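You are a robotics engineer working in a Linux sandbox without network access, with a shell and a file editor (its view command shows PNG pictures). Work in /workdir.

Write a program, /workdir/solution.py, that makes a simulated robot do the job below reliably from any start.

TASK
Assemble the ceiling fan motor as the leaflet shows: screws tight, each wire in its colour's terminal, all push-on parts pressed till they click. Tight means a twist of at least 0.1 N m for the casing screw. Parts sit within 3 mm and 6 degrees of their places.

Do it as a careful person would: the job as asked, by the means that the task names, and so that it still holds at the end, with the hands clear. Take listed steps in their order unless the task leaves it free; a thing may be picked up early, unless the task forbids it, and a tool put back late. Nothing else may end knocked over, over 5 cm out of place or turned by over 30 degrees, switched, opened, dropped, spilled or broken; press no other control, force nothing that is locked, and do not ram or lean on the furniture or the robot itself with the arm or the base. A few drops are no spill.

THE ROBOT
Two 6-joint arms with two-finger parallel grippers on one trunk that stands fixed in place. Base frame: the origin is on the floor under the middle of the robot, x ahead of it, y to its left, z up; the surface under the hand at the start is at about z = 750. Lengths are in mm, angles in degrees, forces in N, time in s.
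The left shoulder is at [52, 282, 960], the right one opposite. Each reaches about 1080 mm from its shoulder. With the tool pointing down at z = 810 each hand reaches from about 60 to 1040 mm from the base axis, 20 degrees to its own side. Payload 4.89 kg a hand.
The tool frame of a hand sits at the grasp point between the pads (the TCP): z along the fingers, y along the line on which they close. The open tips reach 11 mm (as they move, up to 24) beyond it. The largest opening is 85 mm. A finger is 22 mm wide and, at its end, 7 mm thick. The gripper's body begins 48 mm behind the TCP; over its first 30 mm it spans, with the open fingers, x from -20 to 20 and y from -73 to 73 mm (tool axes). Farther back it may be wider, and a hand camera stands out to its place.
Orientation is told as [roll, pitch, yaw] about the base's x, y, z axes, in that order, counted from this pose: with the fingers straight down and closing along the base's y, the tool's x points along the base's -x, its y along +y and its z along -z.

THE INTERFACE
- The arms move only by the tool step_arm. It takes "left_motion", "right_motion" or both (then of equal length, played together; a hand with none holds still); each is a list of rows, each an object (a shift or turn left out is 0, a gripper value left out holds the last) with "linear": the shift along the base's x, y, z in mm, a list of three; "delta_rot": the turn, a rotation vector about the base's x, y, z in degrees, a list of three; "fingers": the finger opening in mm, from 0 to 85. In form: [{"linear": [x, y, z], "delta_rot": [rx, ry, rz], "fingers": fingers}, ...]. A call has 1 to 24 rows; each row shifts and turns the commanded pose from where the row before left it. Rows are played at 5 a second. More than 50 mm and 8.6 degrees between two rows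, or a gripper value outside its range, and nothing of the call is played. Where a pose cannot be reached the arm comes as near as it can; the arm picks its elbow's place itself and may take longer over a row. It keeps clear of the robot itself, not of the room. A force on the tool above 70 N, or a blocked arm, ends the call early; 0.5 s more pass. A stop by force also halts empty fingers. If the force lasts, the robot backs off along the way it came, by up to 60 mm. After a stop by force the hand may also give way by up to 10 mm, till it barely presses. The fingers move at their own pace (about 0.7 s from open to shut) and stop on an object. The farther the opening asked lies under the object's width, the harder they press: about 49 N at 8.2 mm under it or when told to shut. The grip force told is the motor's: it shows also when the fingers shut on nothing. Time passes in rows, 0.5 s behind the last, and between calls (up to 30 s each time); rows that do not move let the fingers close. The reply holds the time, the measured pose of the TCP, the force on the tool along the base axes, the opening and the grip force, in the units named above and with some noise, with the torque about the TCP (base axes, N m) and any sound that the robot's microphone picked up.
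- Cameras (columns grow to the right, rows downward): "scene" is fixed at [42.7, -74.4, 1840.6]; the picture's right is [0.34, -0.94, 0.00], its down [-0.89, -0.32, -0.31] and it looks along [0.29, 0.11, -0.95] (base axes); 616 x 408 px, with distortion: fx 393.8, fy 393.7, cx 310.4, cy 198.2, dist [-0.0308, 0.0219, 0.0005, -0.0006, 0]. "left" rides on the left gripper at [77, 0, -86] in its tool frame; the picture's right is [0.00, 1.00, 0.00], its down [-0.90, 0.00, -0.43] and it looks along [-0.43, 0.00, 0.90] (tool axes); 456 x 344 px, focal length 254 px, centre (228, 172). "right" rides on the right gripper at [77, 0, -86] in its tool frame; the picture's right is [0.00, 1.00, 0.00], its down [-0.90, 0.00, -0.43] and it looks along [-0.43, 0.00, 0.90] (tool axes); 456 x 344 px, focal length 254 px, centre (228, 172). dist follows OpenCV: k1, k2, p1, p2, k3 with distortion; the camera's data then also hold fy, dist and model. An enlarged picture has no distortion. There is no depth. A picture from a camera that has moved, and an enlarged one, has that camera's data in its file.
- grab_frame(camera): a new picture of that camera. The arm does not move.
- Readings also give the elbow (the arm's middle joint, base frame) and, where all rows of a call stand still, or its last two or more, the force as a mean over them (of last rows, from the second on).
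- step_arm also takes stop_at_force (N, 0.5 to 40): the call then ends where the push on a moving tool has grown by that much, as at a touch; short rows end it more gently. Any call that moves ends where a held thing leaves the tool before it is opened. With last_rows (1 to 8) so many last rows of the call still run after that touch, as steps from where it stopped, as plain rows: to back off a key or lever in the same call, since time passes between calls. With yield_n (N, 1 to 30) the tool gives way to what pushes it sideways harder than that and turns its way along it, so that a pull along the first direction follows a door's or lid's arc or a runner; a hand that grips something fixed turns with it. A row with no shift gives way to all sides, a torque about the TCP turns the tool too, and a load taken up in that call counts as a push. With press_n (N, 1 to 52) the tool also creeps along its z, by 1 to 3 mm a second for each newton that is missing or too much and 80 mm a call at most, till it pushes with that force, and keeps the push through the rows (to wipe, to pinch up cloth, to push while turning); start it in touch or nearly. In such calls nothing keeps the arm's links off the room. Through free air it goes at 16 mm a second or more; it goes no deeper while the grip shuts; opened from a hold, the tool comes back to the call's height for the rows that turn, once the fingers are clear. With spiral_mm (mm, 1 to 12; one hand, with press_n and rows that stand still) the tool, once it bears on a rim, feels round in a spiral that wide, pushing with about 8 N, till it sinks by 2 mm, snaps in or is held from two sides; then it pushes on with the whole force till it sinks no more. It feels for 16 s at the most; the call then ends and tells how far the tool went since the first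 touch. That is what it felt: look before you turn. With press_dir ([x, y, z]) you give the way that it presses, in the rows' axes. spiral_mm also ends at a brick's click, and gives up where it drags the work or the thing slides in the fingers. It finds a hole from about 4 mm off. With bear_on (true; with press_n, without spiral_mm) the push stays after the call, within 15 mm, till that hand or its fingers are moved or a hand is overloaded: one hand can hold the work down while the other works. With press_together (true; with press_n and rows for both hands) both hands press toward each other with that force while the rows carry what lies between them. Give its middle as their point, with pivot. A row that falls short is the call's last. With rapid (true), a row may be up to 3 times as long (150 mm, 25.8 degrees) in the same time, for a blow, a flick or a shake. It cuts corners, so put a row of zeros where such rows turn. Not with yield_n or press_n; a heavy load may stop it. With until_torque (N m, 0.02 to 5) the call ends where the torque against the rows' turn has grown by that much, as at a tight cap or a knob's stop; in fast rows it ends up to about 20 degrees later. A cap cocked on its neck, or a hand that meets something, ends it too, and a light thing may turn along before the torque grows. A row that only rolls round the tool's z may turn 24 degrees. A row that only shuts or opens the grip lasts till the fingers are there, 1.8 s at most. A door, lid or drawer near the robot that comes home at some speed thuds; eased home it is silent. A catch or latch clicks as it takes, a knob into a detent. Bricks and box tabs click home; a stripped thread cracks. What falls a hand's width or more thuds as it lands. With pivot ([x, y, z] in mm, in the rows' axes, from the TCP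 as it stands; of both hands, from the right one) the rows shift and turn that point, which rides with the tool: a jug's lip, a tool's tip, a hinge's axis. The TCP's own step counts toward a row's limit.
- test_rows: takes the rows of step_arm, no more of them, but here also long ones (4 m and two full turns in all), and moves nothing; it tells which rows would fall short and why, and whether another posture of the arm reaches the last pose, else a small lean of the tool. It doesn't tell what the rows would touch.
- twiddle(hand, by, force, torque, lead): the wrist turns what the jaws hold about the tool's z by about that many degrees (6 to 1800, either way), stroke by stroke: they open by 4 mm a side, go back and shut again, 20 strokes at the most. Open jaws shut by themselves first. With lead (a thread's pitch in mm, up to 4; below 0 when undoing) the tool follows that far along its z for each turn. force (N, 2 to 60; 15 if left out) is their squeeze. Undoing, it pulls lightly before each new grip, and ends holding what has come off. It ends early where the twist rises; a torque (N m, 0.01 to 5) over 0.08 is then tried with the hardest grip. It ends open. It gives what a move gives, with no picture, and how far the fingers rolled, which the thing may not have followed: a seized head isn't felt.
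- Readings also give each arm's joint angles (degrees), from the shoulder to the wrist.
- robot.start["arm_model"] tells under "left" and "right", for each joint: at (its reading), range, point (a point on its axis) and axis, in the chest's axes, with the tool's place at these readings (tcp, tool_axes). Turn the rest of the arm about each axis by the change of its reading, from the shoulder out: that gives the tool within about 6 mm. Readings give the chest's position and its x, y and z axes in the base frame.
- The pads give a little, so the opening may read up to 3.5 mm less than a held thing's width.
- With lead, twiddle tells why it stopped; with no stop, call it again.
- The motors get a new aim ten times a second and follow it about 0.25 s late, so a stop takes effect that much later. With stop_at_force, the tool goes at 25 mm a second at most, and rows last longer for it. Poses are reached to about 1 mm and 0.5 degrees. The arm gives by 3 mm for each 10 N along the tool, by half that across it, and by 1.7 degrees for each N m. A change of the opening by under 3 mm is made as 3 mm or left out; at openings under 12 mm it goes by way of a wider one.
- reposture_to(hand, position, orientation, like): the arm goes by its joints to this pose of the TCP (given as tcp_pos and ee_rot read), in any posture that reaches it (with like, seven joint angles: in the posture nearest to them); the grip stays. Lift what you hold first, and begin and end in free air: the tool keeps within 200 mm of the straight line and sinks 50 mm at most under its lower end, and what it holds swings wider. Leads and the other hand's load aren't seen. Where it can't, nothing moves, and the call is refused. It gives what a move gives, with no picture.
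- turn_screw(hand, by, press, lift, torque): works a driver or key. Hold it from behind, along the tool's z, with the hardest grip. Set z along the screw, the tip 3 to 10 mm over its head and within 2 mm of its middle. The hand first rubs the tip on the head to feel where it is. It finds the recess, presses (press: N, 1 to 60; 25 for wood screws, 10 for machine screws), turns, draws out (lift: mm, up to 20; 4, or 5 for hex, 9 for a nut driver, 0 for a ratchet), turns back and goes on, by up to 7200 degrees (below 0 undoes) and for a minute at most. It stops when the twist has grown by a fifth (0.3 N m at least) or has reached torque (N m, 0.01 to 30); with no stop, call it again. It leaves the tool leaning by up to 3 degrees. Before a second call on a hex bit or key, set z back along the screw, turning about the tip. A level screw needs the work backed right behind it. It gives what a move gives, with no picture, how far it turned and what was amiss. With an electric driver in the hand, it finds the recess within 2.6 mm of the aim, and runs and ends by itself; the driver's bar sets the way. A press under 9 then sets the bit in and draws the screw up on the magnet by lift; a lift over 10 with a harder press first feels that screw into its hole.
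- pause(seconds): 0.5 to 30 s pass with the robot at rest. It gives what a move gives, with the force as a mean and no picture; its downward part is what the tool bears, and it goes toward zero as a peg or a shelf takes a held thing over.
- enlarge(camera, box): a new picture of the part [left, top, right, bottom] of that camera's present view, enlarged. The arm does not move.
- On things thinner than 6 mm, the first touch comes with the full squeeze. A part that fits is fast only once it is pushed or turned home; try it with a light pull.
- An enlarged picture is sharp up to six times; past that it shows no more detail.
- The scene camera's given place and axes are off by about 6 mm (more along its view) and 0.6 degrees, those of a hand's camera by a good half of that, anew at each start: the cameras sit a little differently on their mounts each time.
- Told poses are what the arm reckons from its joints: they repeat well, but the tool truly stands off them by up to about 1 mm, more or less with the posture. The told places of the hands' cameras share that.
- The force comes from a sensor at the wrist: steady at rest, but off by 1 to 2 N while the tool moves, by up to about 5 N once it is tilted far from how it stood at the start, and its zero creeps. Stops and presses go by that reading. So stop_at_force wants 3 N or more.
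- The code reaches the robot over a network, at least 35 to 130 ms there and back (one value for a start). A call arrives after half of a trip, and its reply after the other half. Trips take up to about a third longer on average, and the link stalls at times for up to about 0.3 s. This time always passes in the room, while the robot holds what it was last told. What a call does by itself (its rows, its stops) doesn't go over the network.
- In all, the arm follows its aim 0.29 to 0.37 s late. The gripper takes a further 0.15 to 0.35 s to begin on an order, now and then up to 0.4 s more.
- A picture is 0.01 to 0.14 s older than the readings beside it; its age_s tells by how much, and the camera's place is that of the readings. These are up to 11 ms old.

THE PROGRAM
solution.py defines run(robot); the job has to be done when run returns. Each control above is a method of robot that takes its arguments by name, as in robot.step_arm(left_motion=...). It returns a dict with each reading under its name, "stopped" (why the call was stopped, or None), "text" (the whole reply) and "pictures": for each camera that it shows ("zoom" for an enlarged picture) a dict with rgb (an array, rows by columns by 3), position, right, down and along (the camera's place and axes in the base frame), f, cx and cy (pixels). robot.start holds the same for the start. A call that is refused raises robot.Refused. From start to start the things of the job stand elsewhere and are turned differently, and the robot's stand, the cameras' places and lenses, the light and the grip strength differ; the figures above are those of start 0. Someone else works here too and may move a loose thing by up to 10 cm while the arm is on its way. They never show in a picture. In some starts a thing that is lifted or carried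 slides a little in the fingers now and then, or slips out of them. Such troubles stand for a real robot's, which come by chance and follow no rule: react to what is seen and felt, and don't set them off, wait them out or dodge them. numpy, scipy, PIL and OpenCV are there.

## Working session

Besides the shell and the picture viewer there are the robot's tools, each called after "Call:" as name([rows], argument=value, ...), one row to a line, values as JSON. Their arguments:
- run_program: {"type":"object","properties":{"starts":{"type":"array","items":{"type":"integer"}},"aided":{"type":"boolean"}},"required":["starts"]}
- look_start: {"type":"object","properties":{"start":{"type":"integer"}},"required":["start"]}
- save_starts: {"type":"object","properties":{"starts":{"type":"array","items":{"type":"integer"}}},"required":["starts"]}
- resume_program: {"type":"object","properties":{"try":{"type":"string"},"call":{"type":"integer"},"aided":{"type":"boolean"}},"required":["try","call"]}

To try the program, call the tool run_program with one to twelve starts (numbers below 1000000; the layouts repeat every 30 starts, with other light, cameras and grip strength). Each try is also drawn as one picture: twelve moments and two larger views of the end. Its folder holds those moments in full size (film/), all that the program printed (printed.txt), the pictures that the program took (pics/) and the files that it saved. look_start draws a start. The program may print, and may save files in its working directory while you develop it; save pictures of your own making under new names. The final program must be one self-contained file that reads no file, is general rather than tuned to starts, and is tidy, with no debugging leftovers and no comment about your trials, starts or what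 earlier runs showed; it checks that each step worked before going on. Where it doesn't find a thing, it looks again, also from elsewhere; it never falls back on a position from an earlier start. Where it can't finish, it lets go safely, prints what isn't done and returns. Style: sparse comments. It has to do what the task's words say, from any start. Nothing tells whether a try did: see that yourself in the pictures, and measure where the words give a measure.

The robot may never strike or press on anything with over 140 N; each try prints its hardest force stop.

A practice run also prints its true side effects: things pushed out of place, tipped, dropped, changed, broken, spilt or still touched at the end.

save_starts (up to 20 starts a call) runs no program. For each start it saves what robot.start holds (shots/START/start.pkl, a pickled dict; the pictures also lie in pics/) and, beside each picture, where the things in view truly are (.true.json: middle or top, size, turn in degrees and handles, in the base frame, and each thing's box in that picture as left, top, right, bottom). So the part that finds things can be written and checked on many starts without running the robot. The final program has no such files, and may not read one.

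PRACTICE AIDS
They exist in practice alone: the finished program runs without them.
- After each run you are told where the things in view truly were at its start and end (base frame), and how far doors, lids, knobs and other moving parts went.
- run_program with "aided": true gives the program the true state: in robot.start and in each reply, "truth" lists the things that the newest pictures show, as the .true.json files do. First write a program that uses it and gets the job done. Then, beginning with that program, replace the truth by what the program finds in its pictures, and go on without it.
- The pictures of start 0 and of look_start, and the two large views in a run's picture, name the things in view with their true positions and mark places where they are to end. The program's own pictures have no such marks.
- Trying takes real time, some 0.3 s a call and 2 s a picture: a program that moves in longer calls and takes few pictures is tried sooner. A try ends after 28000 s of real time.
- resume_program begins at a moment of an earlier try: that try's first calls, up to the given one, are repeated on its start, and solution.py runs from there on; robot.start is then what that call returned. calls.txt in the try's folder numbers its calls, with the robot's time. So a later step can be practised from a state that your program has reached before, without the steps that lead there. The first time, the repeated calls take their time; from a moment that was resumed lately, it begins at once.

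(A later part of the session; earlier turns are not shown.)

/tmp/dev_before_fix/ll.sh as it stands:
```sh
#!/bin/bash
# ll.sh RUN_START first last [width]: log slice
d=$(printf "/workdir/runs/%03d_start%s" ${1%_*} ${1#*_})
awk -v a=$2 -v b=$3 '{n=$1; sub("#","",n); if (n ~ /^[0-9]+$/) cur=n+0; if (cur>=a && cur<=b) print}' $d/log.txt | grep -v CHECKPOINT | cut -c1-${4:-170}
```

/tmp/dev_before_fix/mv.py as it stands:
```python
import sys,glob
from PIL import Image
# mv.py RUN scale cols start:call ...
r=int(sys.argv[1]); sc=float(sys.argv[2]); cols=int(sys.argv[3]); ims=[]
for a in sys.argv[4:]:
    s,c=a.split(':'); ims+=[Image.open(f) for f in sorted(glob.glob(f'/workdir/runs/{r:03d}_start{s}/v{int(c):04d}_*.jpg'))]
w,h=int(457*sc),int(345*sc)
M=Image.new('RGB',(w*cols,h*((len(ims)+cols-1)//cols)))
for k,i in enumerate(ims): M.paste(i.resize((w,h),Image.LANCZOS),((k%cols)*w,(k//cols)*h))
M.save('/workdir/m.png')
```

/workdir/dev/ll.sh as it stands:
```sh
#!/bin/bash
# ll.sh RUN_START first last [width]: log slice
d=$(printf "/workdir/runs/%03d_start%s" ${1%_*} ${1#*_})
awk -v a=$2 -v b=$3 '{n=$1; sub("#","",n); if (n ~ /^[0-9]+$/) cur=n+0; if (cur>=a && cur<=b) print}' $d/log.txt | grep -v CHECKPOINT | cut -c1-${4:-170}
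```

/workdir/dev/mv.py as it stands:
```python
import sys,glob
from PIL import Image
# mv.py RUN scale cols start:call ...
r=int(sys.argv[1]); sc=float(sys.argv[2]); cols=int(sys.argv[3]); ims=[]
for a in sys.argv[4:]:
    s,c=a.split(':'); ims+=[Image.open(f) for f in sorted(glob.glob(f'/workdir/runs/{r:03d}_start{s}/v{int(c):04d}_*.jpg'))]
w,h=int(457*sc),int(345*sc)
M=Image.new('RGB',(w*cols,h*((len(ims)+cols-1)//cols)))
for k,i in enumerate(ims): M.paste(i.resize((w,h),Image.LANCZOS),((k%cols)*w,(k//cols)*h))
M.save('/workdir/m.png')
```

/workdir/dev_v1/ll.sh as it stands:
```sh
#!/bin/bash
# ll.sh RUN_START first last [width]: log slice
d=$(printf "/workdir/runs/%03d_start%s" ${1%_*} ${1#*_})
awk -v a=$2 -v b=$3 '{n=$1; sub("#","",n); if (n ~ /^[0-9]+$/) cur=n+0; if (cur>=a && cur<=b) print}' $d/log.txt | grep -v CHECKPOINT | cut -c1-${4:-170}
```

Call:
run_program(starts=[41,43,44,45,46,47,48,49,61,69])

```text
start 41: the program ran to its end; ended at 595 s after 393 calls; force stops 1, the hardest at 140 N; side effects: none; picture: runs/036_start41/film.png
truly, at the start (base frame, mm): fan rotor middle [624.0, -255.0, 773.0], turned -90.0 degrees; wound stator middle [454.0, -245.0, 828.0], turned -70.0 degrees; brass spacer middle [368.0, 381.0, 770.0], turned 82.0 degrees; upper fan casing middle [589.0, 235.0, 784.0], turned -65.0 degrees; stop collar middle [414.0, 110.0, 775.0], turned -90.0 degrees; red-sealed bearing middle [414.0, 305.0, 775.0], turned -90.0 degrees; blue-sealed bearing middle [414.0, 235.0, 775.0], turned -90.0 degrees; nylon terminal holder middle [403.0, -108.0, 771.0], turned -78.0 degrees; running capacitor middle [435.0, -351.0, 775.0], turned -149.0 degrees; red wire tail middle [574.0, -370.0, 798.0], turned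 -90.0 degrees; blue wire tail middle [484.0, -370.0, 798.0], turned -90.0 degrees; black wire tail middle [529.0, -370.0, 798.0], turned -90.0 degrees; rubber shaft cap middle [725.0, -364.0, 770.0], turned -8.0 degrees; red screwdriver middle [529.0, -445.0, 777.0], turned -180.0 degrees; lower fan casing middle [564.0, -40.0, 777.0], turned -90.0 degrees; fan leaflet middle [861.0, 60.0, 883.0], turned -88.0 degrees
truly, at the end (base frame, mm): wound stator middle [565.0, -41.0, 829.0], turned -70.0 degrees; upper fan casing middle [564.0, -41.0, 811.0], turned -90.0 degrees; stop collar middle [414.0, 110.0, 775.0], turned -90.0 degrees; blue-sealed bearing middle [564.0, -41.0, 831.0], turned -90.0 degrees; casing screw middle [354.0, -255.0, 760.0], turned -149.0 degrees; nylon terminal holder middle [403.0, -108.0, 771.0], turned -78.0 degrees; running capacitor middle [435.0, -349.0, 776.0], turned 99.0 degrees; red wire tail middle [574.0, -370.0, 798.0], turned -90.0 degrees; rubber shaft cap middle [725.0, -364.0, 770.0], turned -8.0 degrees
truly, parts that move: mailer right front ear turns from 90 (shut) to 0 (open) degrees: -0 at the start, -0 to -0 on the way, -0 at the end
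FAILED 8 screw Stuck('there is no way to grip the screw')

start 43: the program ran to its end; ended at 1478 s after 936 calls; force stops 0; side effects: none; picture: runs/036_start43/film.png
truly, at the start (base frame, mm): fan rotor middle [574.0, -105.0, 773.0], turned -90.0 degrees; wound stator middle [404.0, -95.0, 828.0], turned -70.0 degrees; brass spacer middle [296.0, 137.0, 763.0], turned -101.0 degrees; upper fan casing middle [561.0, 474.0, 784.0], turned 74.0 degrees; stop collar middle [364.0, 260.0, 775.0], turned -90.0 degrees; red-sealed bearing middle [364.0, 455.0, 775.0], turned -90.0 degrees; blue-sealed bearing middle [364.0, 385.0, 775.0], turned -90.0 degrees; casing screw middle [478.0, 314.0, 766.0], turned -123.0 degrees; casing screw middle [294.0, 380.0, 754.0], turned 152.0 degrees; casing screw middle [534.0, 231.0, 766.0], turned 23.0 degrees; nylon terminal holder middle [353.0, 42.0, 771.0], turned -78.0 degrees; running capacitor middle [340.0, -206.0, 775.0], turned -68.0 degrees; red wire tail middle [524.0, -220.0, 798.0], turned -90.0 degrees; blue wire tail middle [434.0, -220.0, 798.0], turned -90.0 degrees; black wire tail middle [479.0, -220.0, 798.0], turned -90.0 degrees; rubber shaft cap middle [645.0, -228.0, 770.0], turned 57.0 degrees
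truly, at the end (base frame, mm): wound stator middle [514.0, 109.0, 829.0], turned -72.0 degrees; upper fan casing middle [513.0, 109.0, 811.0], turned 28.0 degrees; stop collar middle [364.0, 260.0, 775.0], turned -90.0 degrees; blue-sealed bearing middle [513.0, 109.0, 831.0], turned -92.0 degrees; casing screw middle [601.0, 109.0, 796.0], turned -109.0 degrees; casing screw middle [465.0, 39.0, 790.0], turned -11.0 degrees; casing screw middle [470.0, 183.0, 796.0], turned -11.0 degrees; nylon terminal holder middle [584.0, -79.0, 771.0], turned -167.0 degrees; running capacitor middle [340.0, -206.0, 775.0], turned -68.0 degrees; red wire tail middle [524.0, -220.0, 798.0], turned -90.0 degrees; blue wire tail middle [434.0, -220.0, 798.0], turned -90.0 degrees; black wire tail middle [479.0, -220.0, 798.0], turned -90.0 degrees; rubber shaft cap middle [645.0, -228.0, 770.0], turned 57.0 degrees
FAILED 9 screw Stuck('the screw hole is not where it should be')

start 44: the program ran to its end; ended at 2230 s after 1010 calls; force stops 1, the hardest at 91 N; side effects: none; picture: runs/036_start44/film.png
truly, at the start (base frame, mm): fan rotor middle [474.0, -255.0, 773.0], turned -90.0 degrees; wound stator middle [304.0, -245.0, 828.0], turned -70.0 degrees; brass spacer middle [186.0, 230.0, 761.0], turned -92.0 degrees; upper fan casing middle [462.0, 334.0, 784.0], turned 43.0 degrees; stop collar middle [264.0, 110.0, 775.0], turned -90.0 degrees; red-sealed bearing middle [264.0, 305.0, 775.0], turned -90.0 degrees; blue-sealed bearing middle [264.0, 235.0, 775.0], turned -90.0 degrees; casing screw middle [275.0, -24.0, 766.0], turned -132.0 degrees; casing screw middle [185.0, 296.0, 754.0], turned -20.0 degrees; casing screw middle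 [231.0, 167.0, 766.0], turned -157.0 degrees; nylon terminal holder middle [253.0, -108.0, 771.0], turned -78.0 degrees; running capacitor middle [339.0, -399.0, 776.0], turned 61.0 degrees; red wire tail middle [424.0, -370.0, 798.0], turned -90.0 degrees; blue wire tail middle [334.0, -370.0, 798.0], turned -90.0 degrees; black wire tail middle [379.0, -370.0, 798.0], turned -90.0 degrees; rubber shaft cap middle [552.0, -365.0, 770.0], turned 167.0 degrees
truly, at the end (base frame, mm): wound stator middle [415.0, -41.0, 829.0], turned -71.0 degrees; upper fan casing middle [415.0, -41.0, 811.0], turned 29.0 degrees; stop collar middle [415.0, -41.0, 842.0], turned -94.0 degrees; blue-sealed bearing middle [415.0, -41.0, 831.0], turned -92.0 degrees; casing screw middle [502.0, -44.0, 790.0], turned -154.0 degrees; casing screw middle [374.0, 35.0, 790.0], turned 65.0 degrees; casing screw middle [369.0, -115.0, 790.0], turned 126.0 degrees; nylon terminal holder middle [415.0, -35.0, 856.0], turned -92.0 degrees; running capacitor middle [416.0, -8.0, 873.0], turned -112.0 degrees; red wire tail middle [398.0, -71.0, 887.0], turned -91.0 degrees; blue wire tail middle [414.0, -72.0, 887.0], turned -91.0 degrees; black wire tail middle [430.0, -72.0, 887.0], turned -89.0 degrees; rubber shaft cap middle [415.0, -41.0, 886.0], turned -101.0 degrees

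start 45: the program ran to its end; ended at 2303 s after 1050 calls; force stops 0; side effects: none; picture: runs/036_start45/film.png
truly, at the start (base frame, mm): fan rotor middle [640.0, -232.0, 771.0], turned 76.0 degrees; wound stator middle [354.0, -95.0, 828.0], turned -70.0 degrees; brass spacer middle [323.0, 518.0, 770.0], turned -35.0 degrees; upper fan casing middle [489.0, 385.0, 784.0], turned -65.0 degrees; stop collar middle [314.0, 260.0, 775.0], turned -90.0 degrees; red-sealed bearing middle [314.0, 455.0, 775.0], turned -90.0 degrees; blue-sealed bearing middle [314.0, 385.0, 775.0], turned -90.0 degrees; casing screw middle [273.0, 291.0, 766.0], turned 116.0 degrees; casing screw middle [342.0, 148.0, 766.0], turned 60.0 degrees; nylon terminal holder middle [326.0, 51.0, 771.0], turned -88.0 degrees; running capacitor middle [268.0, -213.0, 775.0], turned 70.0 degrees; red wire tail middle [474.0, -220.0, 798.0], turned -90.0 degrees; blue wire tail middle [384.0, -220.0, 798.0], turned -90.0 degrees; black wire tail middle [429.0, -220.0, 798.0], turned -90.0 degrees; rubber shaft cap middle [587.0, 45.0, 770.0], turned -86.0 degrees; fan leaflet middle [767.0, 126.0, 883.0], turned -90.0 degrees
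truly, at the end (base frame, mm): wound stator middle [464.0, 109.0, 829.0], turned -70.0 degrees; upper fan casing middle [464.0, 109.0, 811.0], turned -92.0 degrees; stop collar middle [314.0, 260.0, 775.0], turned -90.0 degrees; blue-sealed bearing middle [464.0, 109.0, 831.0], turned -91.0 degrees; casing screw middle [415.0, 37.0, 796.0], turned -22.0 degrees; casing screw middle [552.0, 110.0, 790.0], turned 91.0 degrees; nylon terminal holder middle [326.0, 51.0, 771.0], turned -88.0 degrees; running capacitor middle [269.0, -210.0, 775.0], turned 72.0 degrees; red wire tail middle [474.0, -220.0, 798.0], turned -90.0 degrees; blue wire tail middle [384.0, -220.0, 798.0], turned -90.0 degrees; black wire tail middle [429.0, -220.0, 798.0], turned -90.0 degrees; rubber shaft cap middle [587.0, 45.0, 770.0], turned -86.0 degrees
FAILED 10 tightening a screw Stuck('a screw does not tighten')

start 46: the program ran to its end; ended at 538 s after 355 calls; force stops 0; side effects: none; picture: runs/036_start46/film.png
truly, at the start (base frame, mm): fan rotor middle [624.0, -205.0, 773.0], turned -90.0 degrees; wound stator middle [454.0, -195.0, 828.0], turned -70.0 degrees; brass spacer middle [347.0, 139.0, 758.0], turned 168.0 degrees; upper fan casing middle [602.0, 356.0, 784.0], turned -94.0 degrees; stop collar middle [414.0, 160.0, 775.0], turned -90.0 degrees; red-sealed bearing middle [414.0, 355.0, 775.0], turned -90.0 degrees; blue-sealed bearing middle [414.0, 285.0, 775.0], turned -90.0 degrees; casing screw middle [349.0, -3.0, 754.0], turned 32.0 degrees; casing screw middle [348.0, -209.0, 754.0], turned 100.0 degrees; casing screw middle [342.0, -116.0, 754.0], turned 164.0 degrees; nylon terminal holder middle [403.0, -58.0, 771.0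], turned -78.0 degrees; running capacitor middle [381.0, -372.0, 775.0], turned 161.0 degrees; red wire tail middle [574.0, -320.0, 798.0], turned -90.0 degrees; blue wire tail middle [484.0, -320.0, 798.0], turned -90.0 degrees; black wire tail middle [529.0, -320.0, 798.0], turned -90.0 degrees; rubber shaft cap middle [689.0, -90.0, 770.0], turned 117.0 degrees
truly, at the end (base frame, mm): wound stator middle [564.0, 10.0, 829.0], turned -70.0 degrees; upper fan casing middle [565.0, 10.0, 811.0], turned -90.0 degrees; stop collar middle [414.0, 160.0, 775.0], turned -90.0 degrees; blue-sealed bearing middle [565.0, 10.0, 831.0], turned -90.0 degrees; casing screw middle [349.0, -3.0, 754.0], turned 32.0 degrees; casing screw middle [348.0, -209.0, 754.0], turned 100.0 degrees; casing screw middle [348.0, -109.0, 754.0], turned 74.0 degrees; nylon terminal holder middle [403.0, -58.0, 771.0], turned -78.0 degrees; running capacitor middle [381.0, -372.0, 775.0], turned 161.0 degrees; red wire tail middle [574.0, -320.0, 798.0], turned -90.0 degrees; blue wire tail middle [484.0, -320.0, 798.0], turned -90.0 degrees; black wire tail middle [529.0, -320.0, 798.0], turned -90.0 degrees; rubber shaft cap middle [689.0, -90.0, 770.0], turned 117.0 degrees
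FAILED 7 screw Stuck('there is no way to grip the screw')

start 47: the program ran to its end; ended at 2239 s after 1066 calls; force stops 0; side effects: none; picture: runs/036_start47/film.png
truly, at the start (base frame, mm): fan rotor middle [474.0, -205.0, 773.0], turned -90.0 degrees; wound stator middle [304.0, -195.0, 828.0], turned -70.0 degrees; brass spacer middle [188.0, 381.0, 761.0], turned -89.0 degrees; upper fan casing middle [494.0, 355.0, 784.0], turned -8.0 degrees; stop collar middle [264.0, 160.0, 775.0], turned -90.0 degrees; red-sealed bearing middle [264.0, 355.0, 775.0], turned -90.0 degrees; blue-sealed bearing middle [264.0, 285.0, 775.0], turned -90.0 degrees; casing screw middle [281.0, 197.0, 766.0], turned 94.0 degrees; casing screw middle [192.0, 177.0, 754.0], turned 45.0 degrees; casing screw middle [261.0, 128.0, 766.0], turned -139.0 degrees; nylon terminal holder middle [246.0, -39.0, 771.0], turned 146.0 degrees; running capacitor middle [241.0, -329.0, 776.0], turned 3.0 degrees; red wire tail middle [424.0, -320.0, 798.0], turned -90.0 degrees; blue wire tail middle [334.0, -320.0, 798.0], turned -90.0 degrees; black wire tail middle [379.0, -320.0, 798.0], turned -90.0 degrees; rubber shaft cap middle [522.0, -406.0, 770.0], turned -86.0 degrees
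truly, at the end (base frame, mm): fan rotor middle [416.0, 9.0, 785.0], turned -61.0 degrees; wound stator middle [416.0, 10.0, 829.0], turned -71.0 degrees; brass spacer middle [416.0, 10.0, 805.0], turned 143.0 degrees; upper fan casing middle [416.0, 10.0, 811.0], turned 29.0 degrees; stop collar middle [416.0, 10.0, 842.0], turned -91.0 degrees; red-sealed bearing middle [416.0, 9.0, 772.0], turned -91.0 degrees; blue-sealed bearing middle [416.0, 10.0, 831.0], turned -76.0 degrees; casing screw middle [370.0, -65.0, 790.0], turned 139.0 degrees; casing screw middle [374.0, 86.0, 790.0], turned 61.0 degrees; casing screw middle [503.0, 7.0, 790.0], turned -154.0 degrees; nylon terminal holder middle [416.0, 16.0, 856.0], turned -91.0 degrees; running capacitor middle [417.0, 43.0, 873.0], turned -56.0 degrees; red wire tail middle [400.0, -21.0, 887.0], turned -62.0 degrees; blue wire tail middle [416.0, -21.0, 887.0], turned -90.0 degrees; black wire tail middle [432.0, -21.0, 887.0], turned -89.0 degrees; rubber shaft cap middle [416.0, 10.0, 886.0], turned 9.0 degrees

start 48: the program ran to its end; ended at 2113 s after 982 calls; force stops 0; side effects: none; picture: runs/036_start48/film.png
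truly, at the start (base frame, mm): fan rotor middle [474.0, -205.0, 773.0], turned -90.0 degrees; wound stator middle [237.0, -188.0, 824.0], turned -100.0 degrees; brass spacer middle [196.0, 335.0, 758.0], turned 66.0 degrees; upper fan casing middle [454.0, 251.0, 784.0], turned -12.0 degrees; stop collar middle [264.0, 160.0, 775.0], turned -90.0 degrees; red-sealed bearing middle [264.0, 355.0, 775.0], turned -90.0 degrees; blue-sealed bearing middle [264.0, 285.0, 775.0], turned -90.0 degrees; casing screw middle [231.0, 167.0, 766.0], turned 69.0 degrees; casing screw middle [286.0, 48.0, 766.0], turned -75.0 degrees; casing screw middle [299.0, 288.0, 766.0], turned 125.0 degrees; nylon terminal holder middle [229.0, -22.0, 771.0], turned -163.0 degrees; running capacitor middle [286.0, -346.0, 776.0], turned -162.0 degrees; red wire tail middle [424.0, -320.0, 798.0], turned -90.0 degrees; blue wire tail middle [334.0, -320.0, 798.0], turned -90.0 degrees; black wire tail middle [379.0, -320.0, 798.0], turned -90.0 degrees; rubber shaft cap middle [577.0, -307.0, 770.0], turned 132.0 degrees
truly, at the end (base frame, mm): fan rotor middle [416.0, 9.0, 785.0], turned -61.0 degrees; wound stator middle [416.0, 10.0, 829.0], turned 168.0 degrees; brass spacer middle [416.0, 10.0, 805.0], turned 48.0 degrees; upper fan casing middle [416.0, 10.0, 811.0], turned 29.0 degrees; stop collar middle [416.0, 10.0, 841.0], turned -109.0 degrees; red-sealed bearing middle [416.0, 10.0, 772.0], turned -92.0 degrees; blue-sealed bearing middle [416.0, 10.0, 831.0], turned -91.0 degrees; casing screw middle [374.0, 86.0, 790.0], turned 12.0 degrees; casing screw middle [503.0, 8.0, 790.0], turned -147.0 degrees; casing screw middle [371.0, -65.0, 790.0], turned -63.0 degrees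; nylon terminal holder middle [416.0, 16.0, 856.0], turned -92.0 degrees; running capacitor middle [417.0, 43.0, 872.0], turned -12.0 degrees; red wire tail middle [399.0, -21.0, 887.0], turned -91.0 degrees; blue wire tail middle [415.0, -21.0, 887.0], turned -91.0 degrees; black wire tail middle [431.0, -22.0, 887.0], turned -91.0 degrees; rubber shaft cap middle [416.0, 10.0, 886.0], turned -140.0 degrees

start 49: the program ran to its end; ended at 2169 s after 950 calls; force stops 0; side effects: none; picture: runs/036_start49/film.png
truly, at the start (base frame, mm): fan rotor middle [581.0, -180.0, 773.0], turned -179.0 degrees; wound stator middle [404.0, -195.0, 828.0], turned -70.0 degrees; brass spacer middle [316.0, 219.0, 770.0], turned -65.0 degrees; upper fan casing middle [539.0, 285.0, 784.0], turned -65.0 degrees; stop collar middle [364.0, 160.0, 775.0], turned -90.0 degrees; red-sealed bearing middle [364.0, 355.0, 775.0], turned -90.0 degrees; blue-sealed bearing middle [364.0, 285.0, 775.0], turned -90.0 degrees; casing screw middle [297.0, 399.0, 754.0], turned 150.0 degrees; casing screw middle [315.0, 328.0, 764.0], turned -89.0 degrees; casing screw middle [348.0, 198.0, 766.0], turned 176.0 degrees; nylon terminal holder middle [304.0, -39.0, 770.0], turned -95.0 degrees; running capacitor middle [343.0, -333.0, 775.0], turned -130.0 degrees; red wire tail middle [524.0, -320.0, 798.0], turned -90.0 degrees; blue wire tail middle [434.0, -320.0, 798.0], turned -90.0 degrees; black wire tail middle [479.0, -320.0, 798.0], turned -90.0 degrees; rubber shaft cap middle [666.0, -334.0, 770.0], turned -92.0 degrees
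truly, at the end (base frame, mm): wound stator middle [516.0, 9.0, 829.0], turned -72.0 degrees; upper fan casing middle [516.0, 9.0, 811.0], turned -91.0 degrees; stop collar middle [516.0, 10.0, 842.0], turned -92.0 degrees; blue-sealed bearing middle [516.0, 9.0, 831.0], turned -90.0 degrees; casing screw middle [471.0, -66.0, 790.0], turned 13.0 degrees; casing screw middle [473.0, 85.0, 790.0], turned -20.0 degrees; casing screw middle [603.0, 8.0, 790.0], turned -149.0 degrees; nylon terminal holder middle [516.0, 16.0, 856.0], turned -92.0 degrees; running capacitor middle [517.0, 42.0, 873.0], turned 169.0 degrees; red wire tail middle [499.0, -21.0, 887.0], turned -92.0 degrees; blue wire tail middle [515.0, -21.0, 887.0], turned -92.0 degrees; black wire tail middle [531.0, -22.0, 887.0], turned -91.0 degrees; rubber shaft cap middle [516.0, 9.0, 886.0], turned -4.0 degrees

start 61: the program ran to its end; ended at 2452 s after 1054 calls; force stops 1, the hardest at 70 N; side effects: none; picture: runs/036_start61/film.png
truly, at the start (base frame, mm): fan rotor middle [474.0, -205.0, 773.0], turned -90.0 degrees; wound stator middle [304.0, -195.0, 828.0], turned -70.0 degrees; brass spacer middle [220.0, 134.0, 770.0], turned -170.0 degrees; upper fan casing middle [470.0, 376.0, 784.0], turned -179.0 degrees; stop collar middle [264.0, 160.0, 775.0], turned -90.0 degrees; red-sealed bearing middle [264.0, 355.0, 775.0], turned -90.0 degrees; blue-sealed bearing middle [264.0, 285.0, 775.0], turned -90.0 degrees; casing screw middle [200.0, -226.0, 754.0], turned -174.0 degrees; nylon terminal holder middle [253.0, -22.0, 771.0], turned -29.0 degrees; running capacitor middle [212.0, -329.0, 775.0], turned 17.0 degrees; red wire tail middle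 [424.0, -320.0, 798.0], turned -90.0 degrees; blue wire tail middle [334.0, -320.0, 798.0], turned -90.0 degrees; black wire tail middle [379.0, -320.0, 798.0], turned -90.0 degrees; rubber shaft cap middle [549.0, -68.0, 770.0], turned 74.0 degrees; fan leaflet middle [730.0, 35.0, 883.0], turned -101.0 degrees; lower fan casing middle [414.0, 10.0, 777.0], turned -90.0 degrees
truly, at the end (base frame, mm): fan rotor middle [416.0, 9.0, 785.0], turned -61.0 degrees; wound stator middle [416.0, 9.0, 829.0], turned -72.0 degrees; brass spacer middle [416.0, 10.0, 805.0], turned -177.0 degrees; upper fan casing middle [415.0, 10.0, 811.0], turned 149.0 degrees; stop collar middle [415.0, 10.0, 841.0], turned -109.0 degrees; red-sealed bearing middle [416.0, 10.0, 772.0], turned -91.0 degrees; blue-sealed bearing middle [415.0, 10.0, 831.0], turned -91.0 degrees; casing screw middle [370.0, -65.0, 790.0], turned 170.0 degrees; casing screw middle [374.0, 86.0, 790.0], turned -45.0 degrees; casing screw middle [503.0, 8.0, 790.0], turned -155.0 degrees; nylon terminal holder middle [416.0, 16.0, 856.0], turned -91.0 degrees; running capacitor middle [416.0, 43.0, 872.0], turned 10.0 degrees; red wire tail middle [399.0, -21.0, 887.0], turned -91.0 degrees; blue wire tail middle [415.0, -21.0, 887.0], turned -91.0 degrees; black wire tail middle [431.0, -22.0, 887.0], turned -92.0 degrees; rubber shaft cap middle [416.0, 9.0, 886.0], turned 164.0 degrees

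start 69: the program ran to its end; ended at 584 s after 366 calls; force stops 0; side effects: none; picture: runs/036_start69/film.png
truly, at the start (base frame, mm): fan rotor middle [624.0, -205.0, 773.0], turned -90.0 degrees; wound stator middle [454.0, -195.0, 828.0], turned -70.0 degrees; brass spacer middle [386.0, 467.0, 761.0], turned 176.0 degrees; upper fan casing middle [608.0, 376.0, 784.0], turned 172.0 degrees; stop collar middle [414.0, 160.0, 775.0], turned -90.0 degrees; red-sealed bearing middle [414.0, 355.0, 775.0], turned -90.0 degrees; blue-sealed bearing middle [414.0, 285.0, 775.0], turned -90.0 degrees; casing screw middle [355.0, 118.0, 760.0], turned -138.0 degrees; casing screw middle [425.0, 108.0, 766.0], turned 120.0 degrees; casing screw middle [349.0, -107.0, 754.0], turned -26.0 degrees; nylon terminal holder middle [403.0, -58.0, 771.0], turned -78.0 degrees; running capacitor middle [397.0, -373.0, 775.0], turned -99.0 degrees; red wire tail middle [574.0, -320.0, 798.0], turned -90.0 degrees; blue wire tail middle [484.0, -320.0, 798.0], turned -90.0 degrees; black wire tail middle [529.0, -320.0, 798.0], turned -90.0 degrees; rubber shaft cap middle [702.0, -334.0, 770.0], turned -20.0 degrees
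truly, at the end (base frame, mm): wound stator middle [564.0, 10.0, 829.0], turned -71.0 degrees; upper fan casing middle [564.0, 9.0, 811.0], turned 150.0 degrees; stop collar middle [414.0, 160.0, 775.0], turned -90.0 degrees; blue-sealed bearing middle [564.0, 9.0, 831.0], turned -90.0 degrees; casing screw middle [355.0, 118.0, 760.0], turned -138.0 degrees; casing screw middle [425.0, 108.0, 766.0], turned 120.0 degrees; casing screw middle [349.0, -107.0, 754.0], turned -26.0 degrees; nylon terminal holder middle [403.0, -58.0, 771.0], turned -78.0 degrees; running capacitor middle [397.0, -373.0, 775.0], turned -99.0 degrees; red wire tail middle [574.0, -320.0, 798.0], turned -90.0 degrees; blue wire tail middle [484.0, -320.0, 798.0], turned -90.0 degrees; black wire tail middle [529.0, -320.0, 798.0], turned -90.0 degrees; rubber shaft cap middle [702.0, -334.0, 770.0], turned -20.0 degrees
FAILED 7 screw Stuck('there is no way to grip the screw')
```

```bash
cd /workdir; for s in 41 44 61; do echo == $s; grep -n -B7 -A2 -E "force on the tool|overload|N on|blocked|above 70" runs/036_start$s/log.txt | cut -d- -f2- | cut -c1-215 | head -14; done
```

```text
== 41
  310 R6  f=85 p[356.1,-254.7,838.8] r[-0.2,-0.2,0.0] F[-0.4,-1.4,-0.6] op85.1 g0 
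#311 t475 inspect screw right <344.6,-244.1,753.5 t82.8 b-64 y-59.4> 0.58
#312 t475 pick screw right <338.6,-244.0,775.2 t180.0 b0 y-179.9> 23.12 35.12 117.83
  313 R3  f=35 p[338.6,-243.6,793.7] r[0.1,0.0,0.0] F[-0.3,-0.2,-0.7] op35.3 g0 
  314 R2  p[338.9,-243.6,791.4] r[0.1,0.0,0.0] F[-0.3,-0.4,-0.6] op35.3 g0 
  315 R2  p[338.9,-243.5,792.3] r[0.1,0.0,0.0] F[-0.2,-0.6,-1.5] op35.3 g0 
  316 R9 stop_at_force=4 p[338.6,-243.6,775.8] r[0.1,0.0,0.0] F[0.3,-0.2,-0.5] op35.3 g0 
243.4,778.7] r[0.3,-0.3,0.0] F[-0.8,-0.8,-1.2] op0.0 g31 stops so far: 1, the hardest at 140 N stopped in row 1 (right hand): the force on the tool passed its limit at 140 N (the readings are from after the stop); t
  318 R1  p[338.4,-243.6,777.4] r[0.1,0.0,0.0] F[-2.1,-0.1,6.5] op0.0 g32 stops so far: 1, the hardest at 140 N
  319 R1  f=35 p[338.4,-243.6,777.5] r[0.0,0.0,0.0] F[-0.4,-0.7,-0.3] op34.7 g0 stops so far: 1, the hardest at 140 N
== 44
#478 t776 spot screw (([-174.0,204.0] 0.37) ([-224.0,144.0] 0.35) ([-220.0,278.0] 0.34) ([-222.0,-27.0] 0.32) ([-148.0,167.0] 0.32))
  480 L12  f=85 p[306.2,162.7,854.5] r[0.1,0.2,0.0] F[0.1,0.3,-0.8] op85.1 g0 
  482 L6  f=85 p[242.0,163.0,838.3] r[0.0,-0.1,0.0] F[-0.1,0.0,-0.8] op85.1 g0 
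#483 t785 inspect screw left <231.0,166.8,766.2 t80.3 b-32 y-30.8> 0.79
#484 t785 pick screw left <223.0,171.8,787.0 t180.0 b0 y148.0> 5.70 17.70 1.07
  485 L5  f=18 p[223.2,171.7,805.6] r[0.0,-0.2,-32.0] F[0.1,0.4,-0.9] op18.1 g0 
  486 L12 stop_at_force=4 p[223.0,171.8,786.5] r[0.0,0.3,-32.0] F[0.0,0.4,-2.9] op18.4 g1 TOUCH
32.0] F[2.3,-1.0,0.9] op13.1 g2 stops so far: 1, the hardest at 91 N stopped in row 1 (left hand): the force on the tool passed its limit at 91 N (the readings are from after the stop); the commanded pose is now the
  488 L1  p[223.4,171.6,786.2] r[0.0,0.0,-32.0] F[0.2,-0.1,-0.3] op4.8 g46 stops so far: 1, the hardest at 91 N
  489 L5  p[223.3,171.8,811.3] r[0.0,0.0,-32.0] F[0.0,0.1,-1.3] op4.8 g47 stops so far: 1, the hardest at 91 N
== 61
  406 R12  p[369.6,87.1,867.5] r[-0.4,-0.3,-59.7] F[0.5,0.8,0.1] op10.9 g44 
#407 t678 in hand screw <-3.7,-0.8,29.0 t179.5 b-139 y-8.1> <-4.1,-0.9,28.5 t179.7 b-154 y-38.7> 0.83
  408 R2  p[369.2,88.8,867.5] r[0.1,-0.5,-59.7] F[-0.1,0.8,0.2] op10.9 g44 
  409 R2  p[369.3,88.9,867.5] r[-0.4,-0.3,-60.2] F[0.1,0.5,-0.2] op10.9 g44 
  410 R22 stop_at_force=8 p[370.1,88.6,825.5] r[0.2,0.0,-59.7] F[-0.4,0.2,1.2] op10.9 g44 
#410 t686 insert 0.82 [369.2,88.6,825.4]
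#410 t686 let go 0.82 0
59.7] F[-0.6,0.1,0.5] op16.3 g1 stops so far: 1, the hardest at 70 N stopped in row 1 (right hand): the force on the tool passed its limit at 70 N (the readings are from after the stop); the commanded pose is now th
  413 R1  p[370.0,88.1,859.5] r[0.4,0.0,-59.7] F[-0.4,0.4,-0.5] op11.5 g0 stops so far: 1, the hardest at 70 N
  414 R15  f=85 p[429.4,118.8,885.2] r[-0.2,-0.2,29.9] F[-0.5,-0.8,0.8] op84.8 g0 stops so far: 1, the hardest at 70 N
```

```bash
cd /workdir; for s in 41 46 69; do echo == $s; awk '/STEP 7/{p=1} p' runs/036_start$s/log.txt | grep -E "^#.* (STEP|TROUBLE|FAILED|pick|inspect)" | cut -c1-125 | head -24; done
```

```text
== 41
#255 t383 STEP 7 screw
#267 t398 inspect screw left <367.6,-29.4,765.7 t80.8 b-152 y-159.7> 0.74
#268 t398 pick screw left <375.9,-25.0,787.4 t180.0 b0 y-152.1> 5.70 12.50 23.03
#299 t461 STEP 8 screw
#311 t475 inspect screw right <344.6,-244.1,753.5 t82.8 b-64 y-59.4> 0.58
#312 t475 pick screw right <338.6,-244.0,775.2 t180.0 b0 y-179.9> 23.12 35.12 117.83
#320 t491 TROUBLE Trouble('the fingers missed the screw')
#332 t505 inspect screw right <354.7,-255.9,745.1 t4.2 b139 y0.0> 0.65
#341 t518 inspect screw right <354.6,-255.8,745.6 t2.4 b175 y0.0> 0.67
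#341 t518 TROUBLE Trouble('there is no way to grip the screw')
#353 t535 inspect screw right <354.7,-255.5,745.9 t2.9 b174 y0.0> 0.69
#353 t535 TROUBLE Trouble('there is no way to grip the screw')
#365 t552 inspect screw right <354.4,-255.5,744.9 t1.5 b-171 y0.0> 0.69
#365 t552 TROUBLE Trouble('there is no way to grip the screw')
#377 t569 inspect screw right <354.7,-255.8,745.2 t2.7 b148 y0.0> 0.68
#377 t569 TROUBLE Trouble('there is no way to grip the screw')
#389 t586 inspect screw right <354.4,-255.6,745.6 t2.0 b-176 y-0.0> 0.67
#389 t586 TROUBLE Trouble('there is no way to grip the screw')
#389 t586 FAILED Stuck('there is no way to grip the screw')
== 46
#259 t396 STEP 7 screw
#271 t410 inspect screw left <350.1,143.7,744.2 t89.6 b-1 y-0.9> 0.31
#282 t430 inspect screw right <341.8,-116.9,754.7 t79.0 b-71 y-69.6> 0.75
#283 t430 pick screw right <334.5,-113.4,775.4 t180.0 b0 y154.2> 21.79 33.79 136.60
#291 t446 TROUBLE Trouble('the fingers missed the screw')
#303 t461 inspect screw right <348.2,-109.2,754.1 t79.8 b-6 y-4.8> 0.85
#303 t461 TROUBLE Trouble('there is no way to grip the screw')
#315 t477 inspect screw right <348.6,-109.2,753.5 t79.6 b-6 y-3.3> 0.83
#315 t477 TROUBLE Trouble('there is no way to grip the screw')
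#327 t495 inspect screw right <348.4,-109.2,754.1 t79.8 b-6 y-5.9> 0.85
#327 t495 TROUBLE Trouble('there is no way to grip the screw')
#339 t512 inspect screw right <348.3,-109.2,754.3 t79.9 b-6 y-5.9> 0.86
#339 t512 TROUBLE Trouble('there is no way to grip the screw')
#351 t529 inspect screw right <348.3,-109.2,754.8 t80.1 b-6 y-5.7> 0.85
#351 t529 TROUBLE Trouble('there is no way to grip the screw')
#351 t529 FAILED Stuck('there is no way to grip the screw')
== 69
#290 t472 STEP 7 screw
#302 t488 inspect screw left <355.3,118.2,760.1 t31.2 b53 y36.8> 0.73
#302 t488 TROUBLE Trouble('there is no way to grip the screw')
#314 t505 inspect screw left <355.2,118.2,759.9 t31.4 b53 y37.4> 0.73
#314 t505 TROUBLE Trouble('there is no way to grip the screw')
#326 t523 inspect screw left <355.1,118.1,760.5 t31.3 b54 y56.7> 0.72
#326 t523 TROUBLE Trouble('there is no way to grip the screw')
#338 t540 inspect screw left <355.2,118.1,759.6 t31.4 b53 y36.2> 0.72
#338 t540 TROUBLE Trouble('there is no way to grip the screw')
#350 t558 inspect screw left <355.1,118.1,760.8 t31.5 b54 y61.1> 0.74
#350 t558 TROUBLE Trouble('there is no way to grip the screw')
#362 t575 inspect screw left <355.2,118.2,760.2 t31.2 b54 y57.5> 0.71
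#362 t575 TROUBLE Trouble('there is no way to grip the screw')
#362 t575 FAILED Stuck('there is no way to grip the screw')
```

```bash
cd /workdir; bash dev/ll.sh 36_41 316 318 135; bash dev/ll.sh 36_44 486 487 135;  bash dev/ll.sh 36_61 411 411 135; bash dev/ll.sh 36_46 283 291 120; grep -h "casing <" runs/036_start{41,44,46,69}/log.txt | head; python3 dev/mv.py 36 0.7 4 41:311 41:332 46:282 46:303 69:302 44:483
```

```text
  316 R9 stop_at_force=4 p[338.6,-243.6,775.8] r[0.1,0.0,0.0] F[0.3,-0.2,-0.5] op35.3 g0 
  317 R1  f=0 p[338.7,-243.4,778.7] r[0.3,-0.3,0.0] F[-0.8,-0.8,-1.2] op0.0 g31 stops so far: 1, the hardest at 140 N stopped in row 1 
  318 R1  p[338.4,-243.6,777.4] r[0.1,0.0,0.0] F[-2.1,-0.1,6.5] op0.0 g32 stops so far: 1, the hardest at 140 N
  486 L12 stop_at_force=4 p[223.0,171.8,786.5] r[0.0,0.3,-32.0] F[0.0,0.4,-2.9] op18.4 g1 TOUCH
  487 L1  f=0 p[223.5,171.4,787.9] r[0.0,0.1,-32.0] F[2.3,-1.0,0.9] op13.1 g2 stops so far: 1, the hardest at 91 N stopped in row 1 (le
  411 R1  f=19 p[370.3,88.7,825.4] r[0.4,0.0,-59.7] F[-0.6,0.1,0.5] op16.3 g1 stops so far: 1, the hardest at 70 N stopped in row 1 (ri
#283 t430 pick screw right <334.5,-113.4,775.4 t180.0 b0 y154.2> 21.79 33.79 136.60
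  284 R5  f=34 p[334.7,-112.9,801.0] r[0.2,-0.1,-25.7] F[0.4,0.3,1.0] op33.8 g0 
  285 R2  p[334.6,-113.9,794.2] r[0.0,0.3,-25.7] F[0.1,0.4,1.1] op33.8 g0 
  286 R2  p[334.5,-112.8,794.2] r[0.2,-0.1,-26.2] F[0.3,0.1,0.5] op33.8 g0 
  287 R10 stop_at_force=4 p[334.1,-113.6,776.7] r[0.2,-0.1,-25.7] F[0.0,0.0,0.4] op33.8 g0 
  288 R1  f=0 p[334.4,-114.1,779.8] r[0.1,0.2,-25.7] F[-0.3,-0.1,8.2] op0.0 g36 
  289 R1  p[334.5,-114.0,779.8] r[0.1,0.2,-25.7] F[-0.5,-0.1,8.2] op0.0 g36 
  290 R1  f=34 p[334.4,-114.1,780.1] r[0.0,0.1,-25.7] F[0.2,0.1,0.0] op33.8 g0 
  291 R1  p[334.7,-112.9,790.4] r[0.1,0.1,-25.7] F[0.1,-0.1,0.0] op33.8 g0 
#291 t446 TROUBLE Trouble('the fingers missed the screw')
#54 t61 casing <563.6,-40.1,773.3 t0.6 b-31 y0.1> 0.74 [564.2,-40.0,773.2] [-0.1,-0.3,0.2]
#209 t311 in hand upper casing <0.1,-0.3,53.8 t179.5 b9 y42.6> <0.4,0.2,53.5 t179.7 b-73 y-121.2> 0.73
#221 t334 measure upper casing <564.5,-41.2,793.8 t0.0 b0 y0.0> <564.0,-41.8,794.0 t0.2 b161 y-0.3> 0.72
#54 t65 casing <413.7,-40.1,773.0 t0.5 b-40 y0.3> 0.72 [413.8,-40.2,772.9] [0.2,-0.6,0.3]
#258 t417 in hand upper casing <-1.1,0.2,53.6 t179.7 b-19 y-24.7> <-1.3,0.3,54.0 t179.7 b-46 y-78.2> 0.72
#270 t441 measure upper casing <414.1,-40.0,793.5 t0.0 b-0 y-0.1> <414.0,-39.8,793.7 t0.3 b140 y-0.1> 0.75
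#54 t62 casing <563.8,10.0,773.5 t0.3 b-58 y0.0> 0.75 [564.1,9.9,772.8] [-0.0,0.1,-0.3]
#214 t325 in hand upper casing <-0.5,-0.3,53.4 t179.8 b22 y158.9> <-0.3,-0.1,53.1 t179.8 b4 y124.2> 0.70
#225 t348 measure upper casing <564.0,9.7,794.0 t0.0 b0 y0.3> <565.0,9.9,793.3 t0.3 b-169 y0.2> 0.68
#54 t62 casing <563.2,9.7,773.7 t0.7 b-41 y0.1> 0.76 [563.9,9.9,773.3] [0.1,0.1,0.3]
```

View /workdir/m.png

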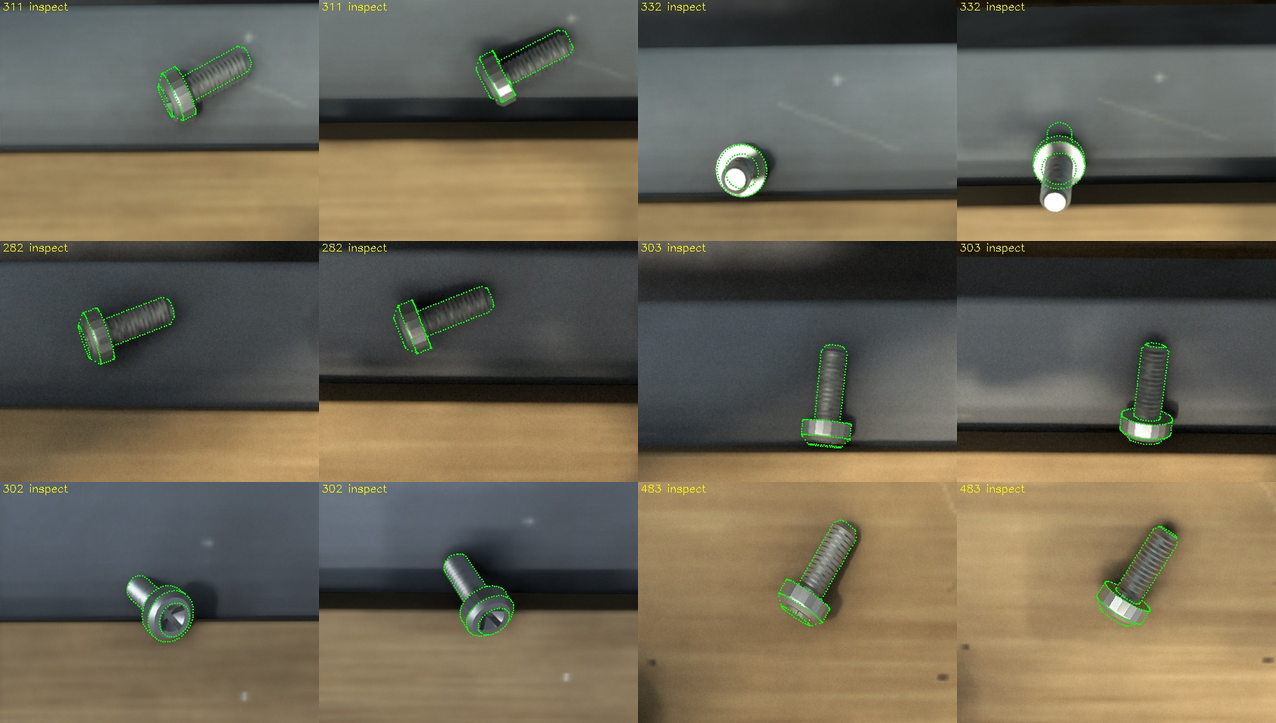

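```bash
cd /workdir && ls dev && wc -l dev/{core,parts,arm,setup,bench,work,job,main}.py && ls runs | tail -15
```

```text
arm.py
bench.py
build.py
core.py
d17.py
data.py
dbg.py
e1.py
e2.py
e3.py
e4.py
e5.py
e6.py
e7.py
final.py
geo.py
head.txt
insp.py
job.py
lib0.py
ll.sh
main.py
mv.py
parts.py
setup.py
sub.py
t1.py
t10.py
t11.py
t12.py
t13.py
t14.py
t15.py
t16.py
t17.py
t18.py
t19.py
t2.py
t3.py
t4.py
t5.py
t6.py
t7.py
t8.py
t9.py
util.py
vv.py
work.py
x1.py
x2.py
x3.py
x4.py
x5.py
x6.py
x7.py
x8.py
x9.py
  379 dev/core.py
  237 dev/parts.py
  184 dev/arm.py
   48 dev/setup.py
  238 dev/bench.py
  354 dev/work.py
  451 dev/job.py
   14 dev/main.py
 1905 total
035_start14
035_start15
035_start17
035_start18
035_start19
036_start41
036_start43
036_start44
036_start45
036_start46
036_start47
036_start48
036_start49
036_start61
036_start69
```

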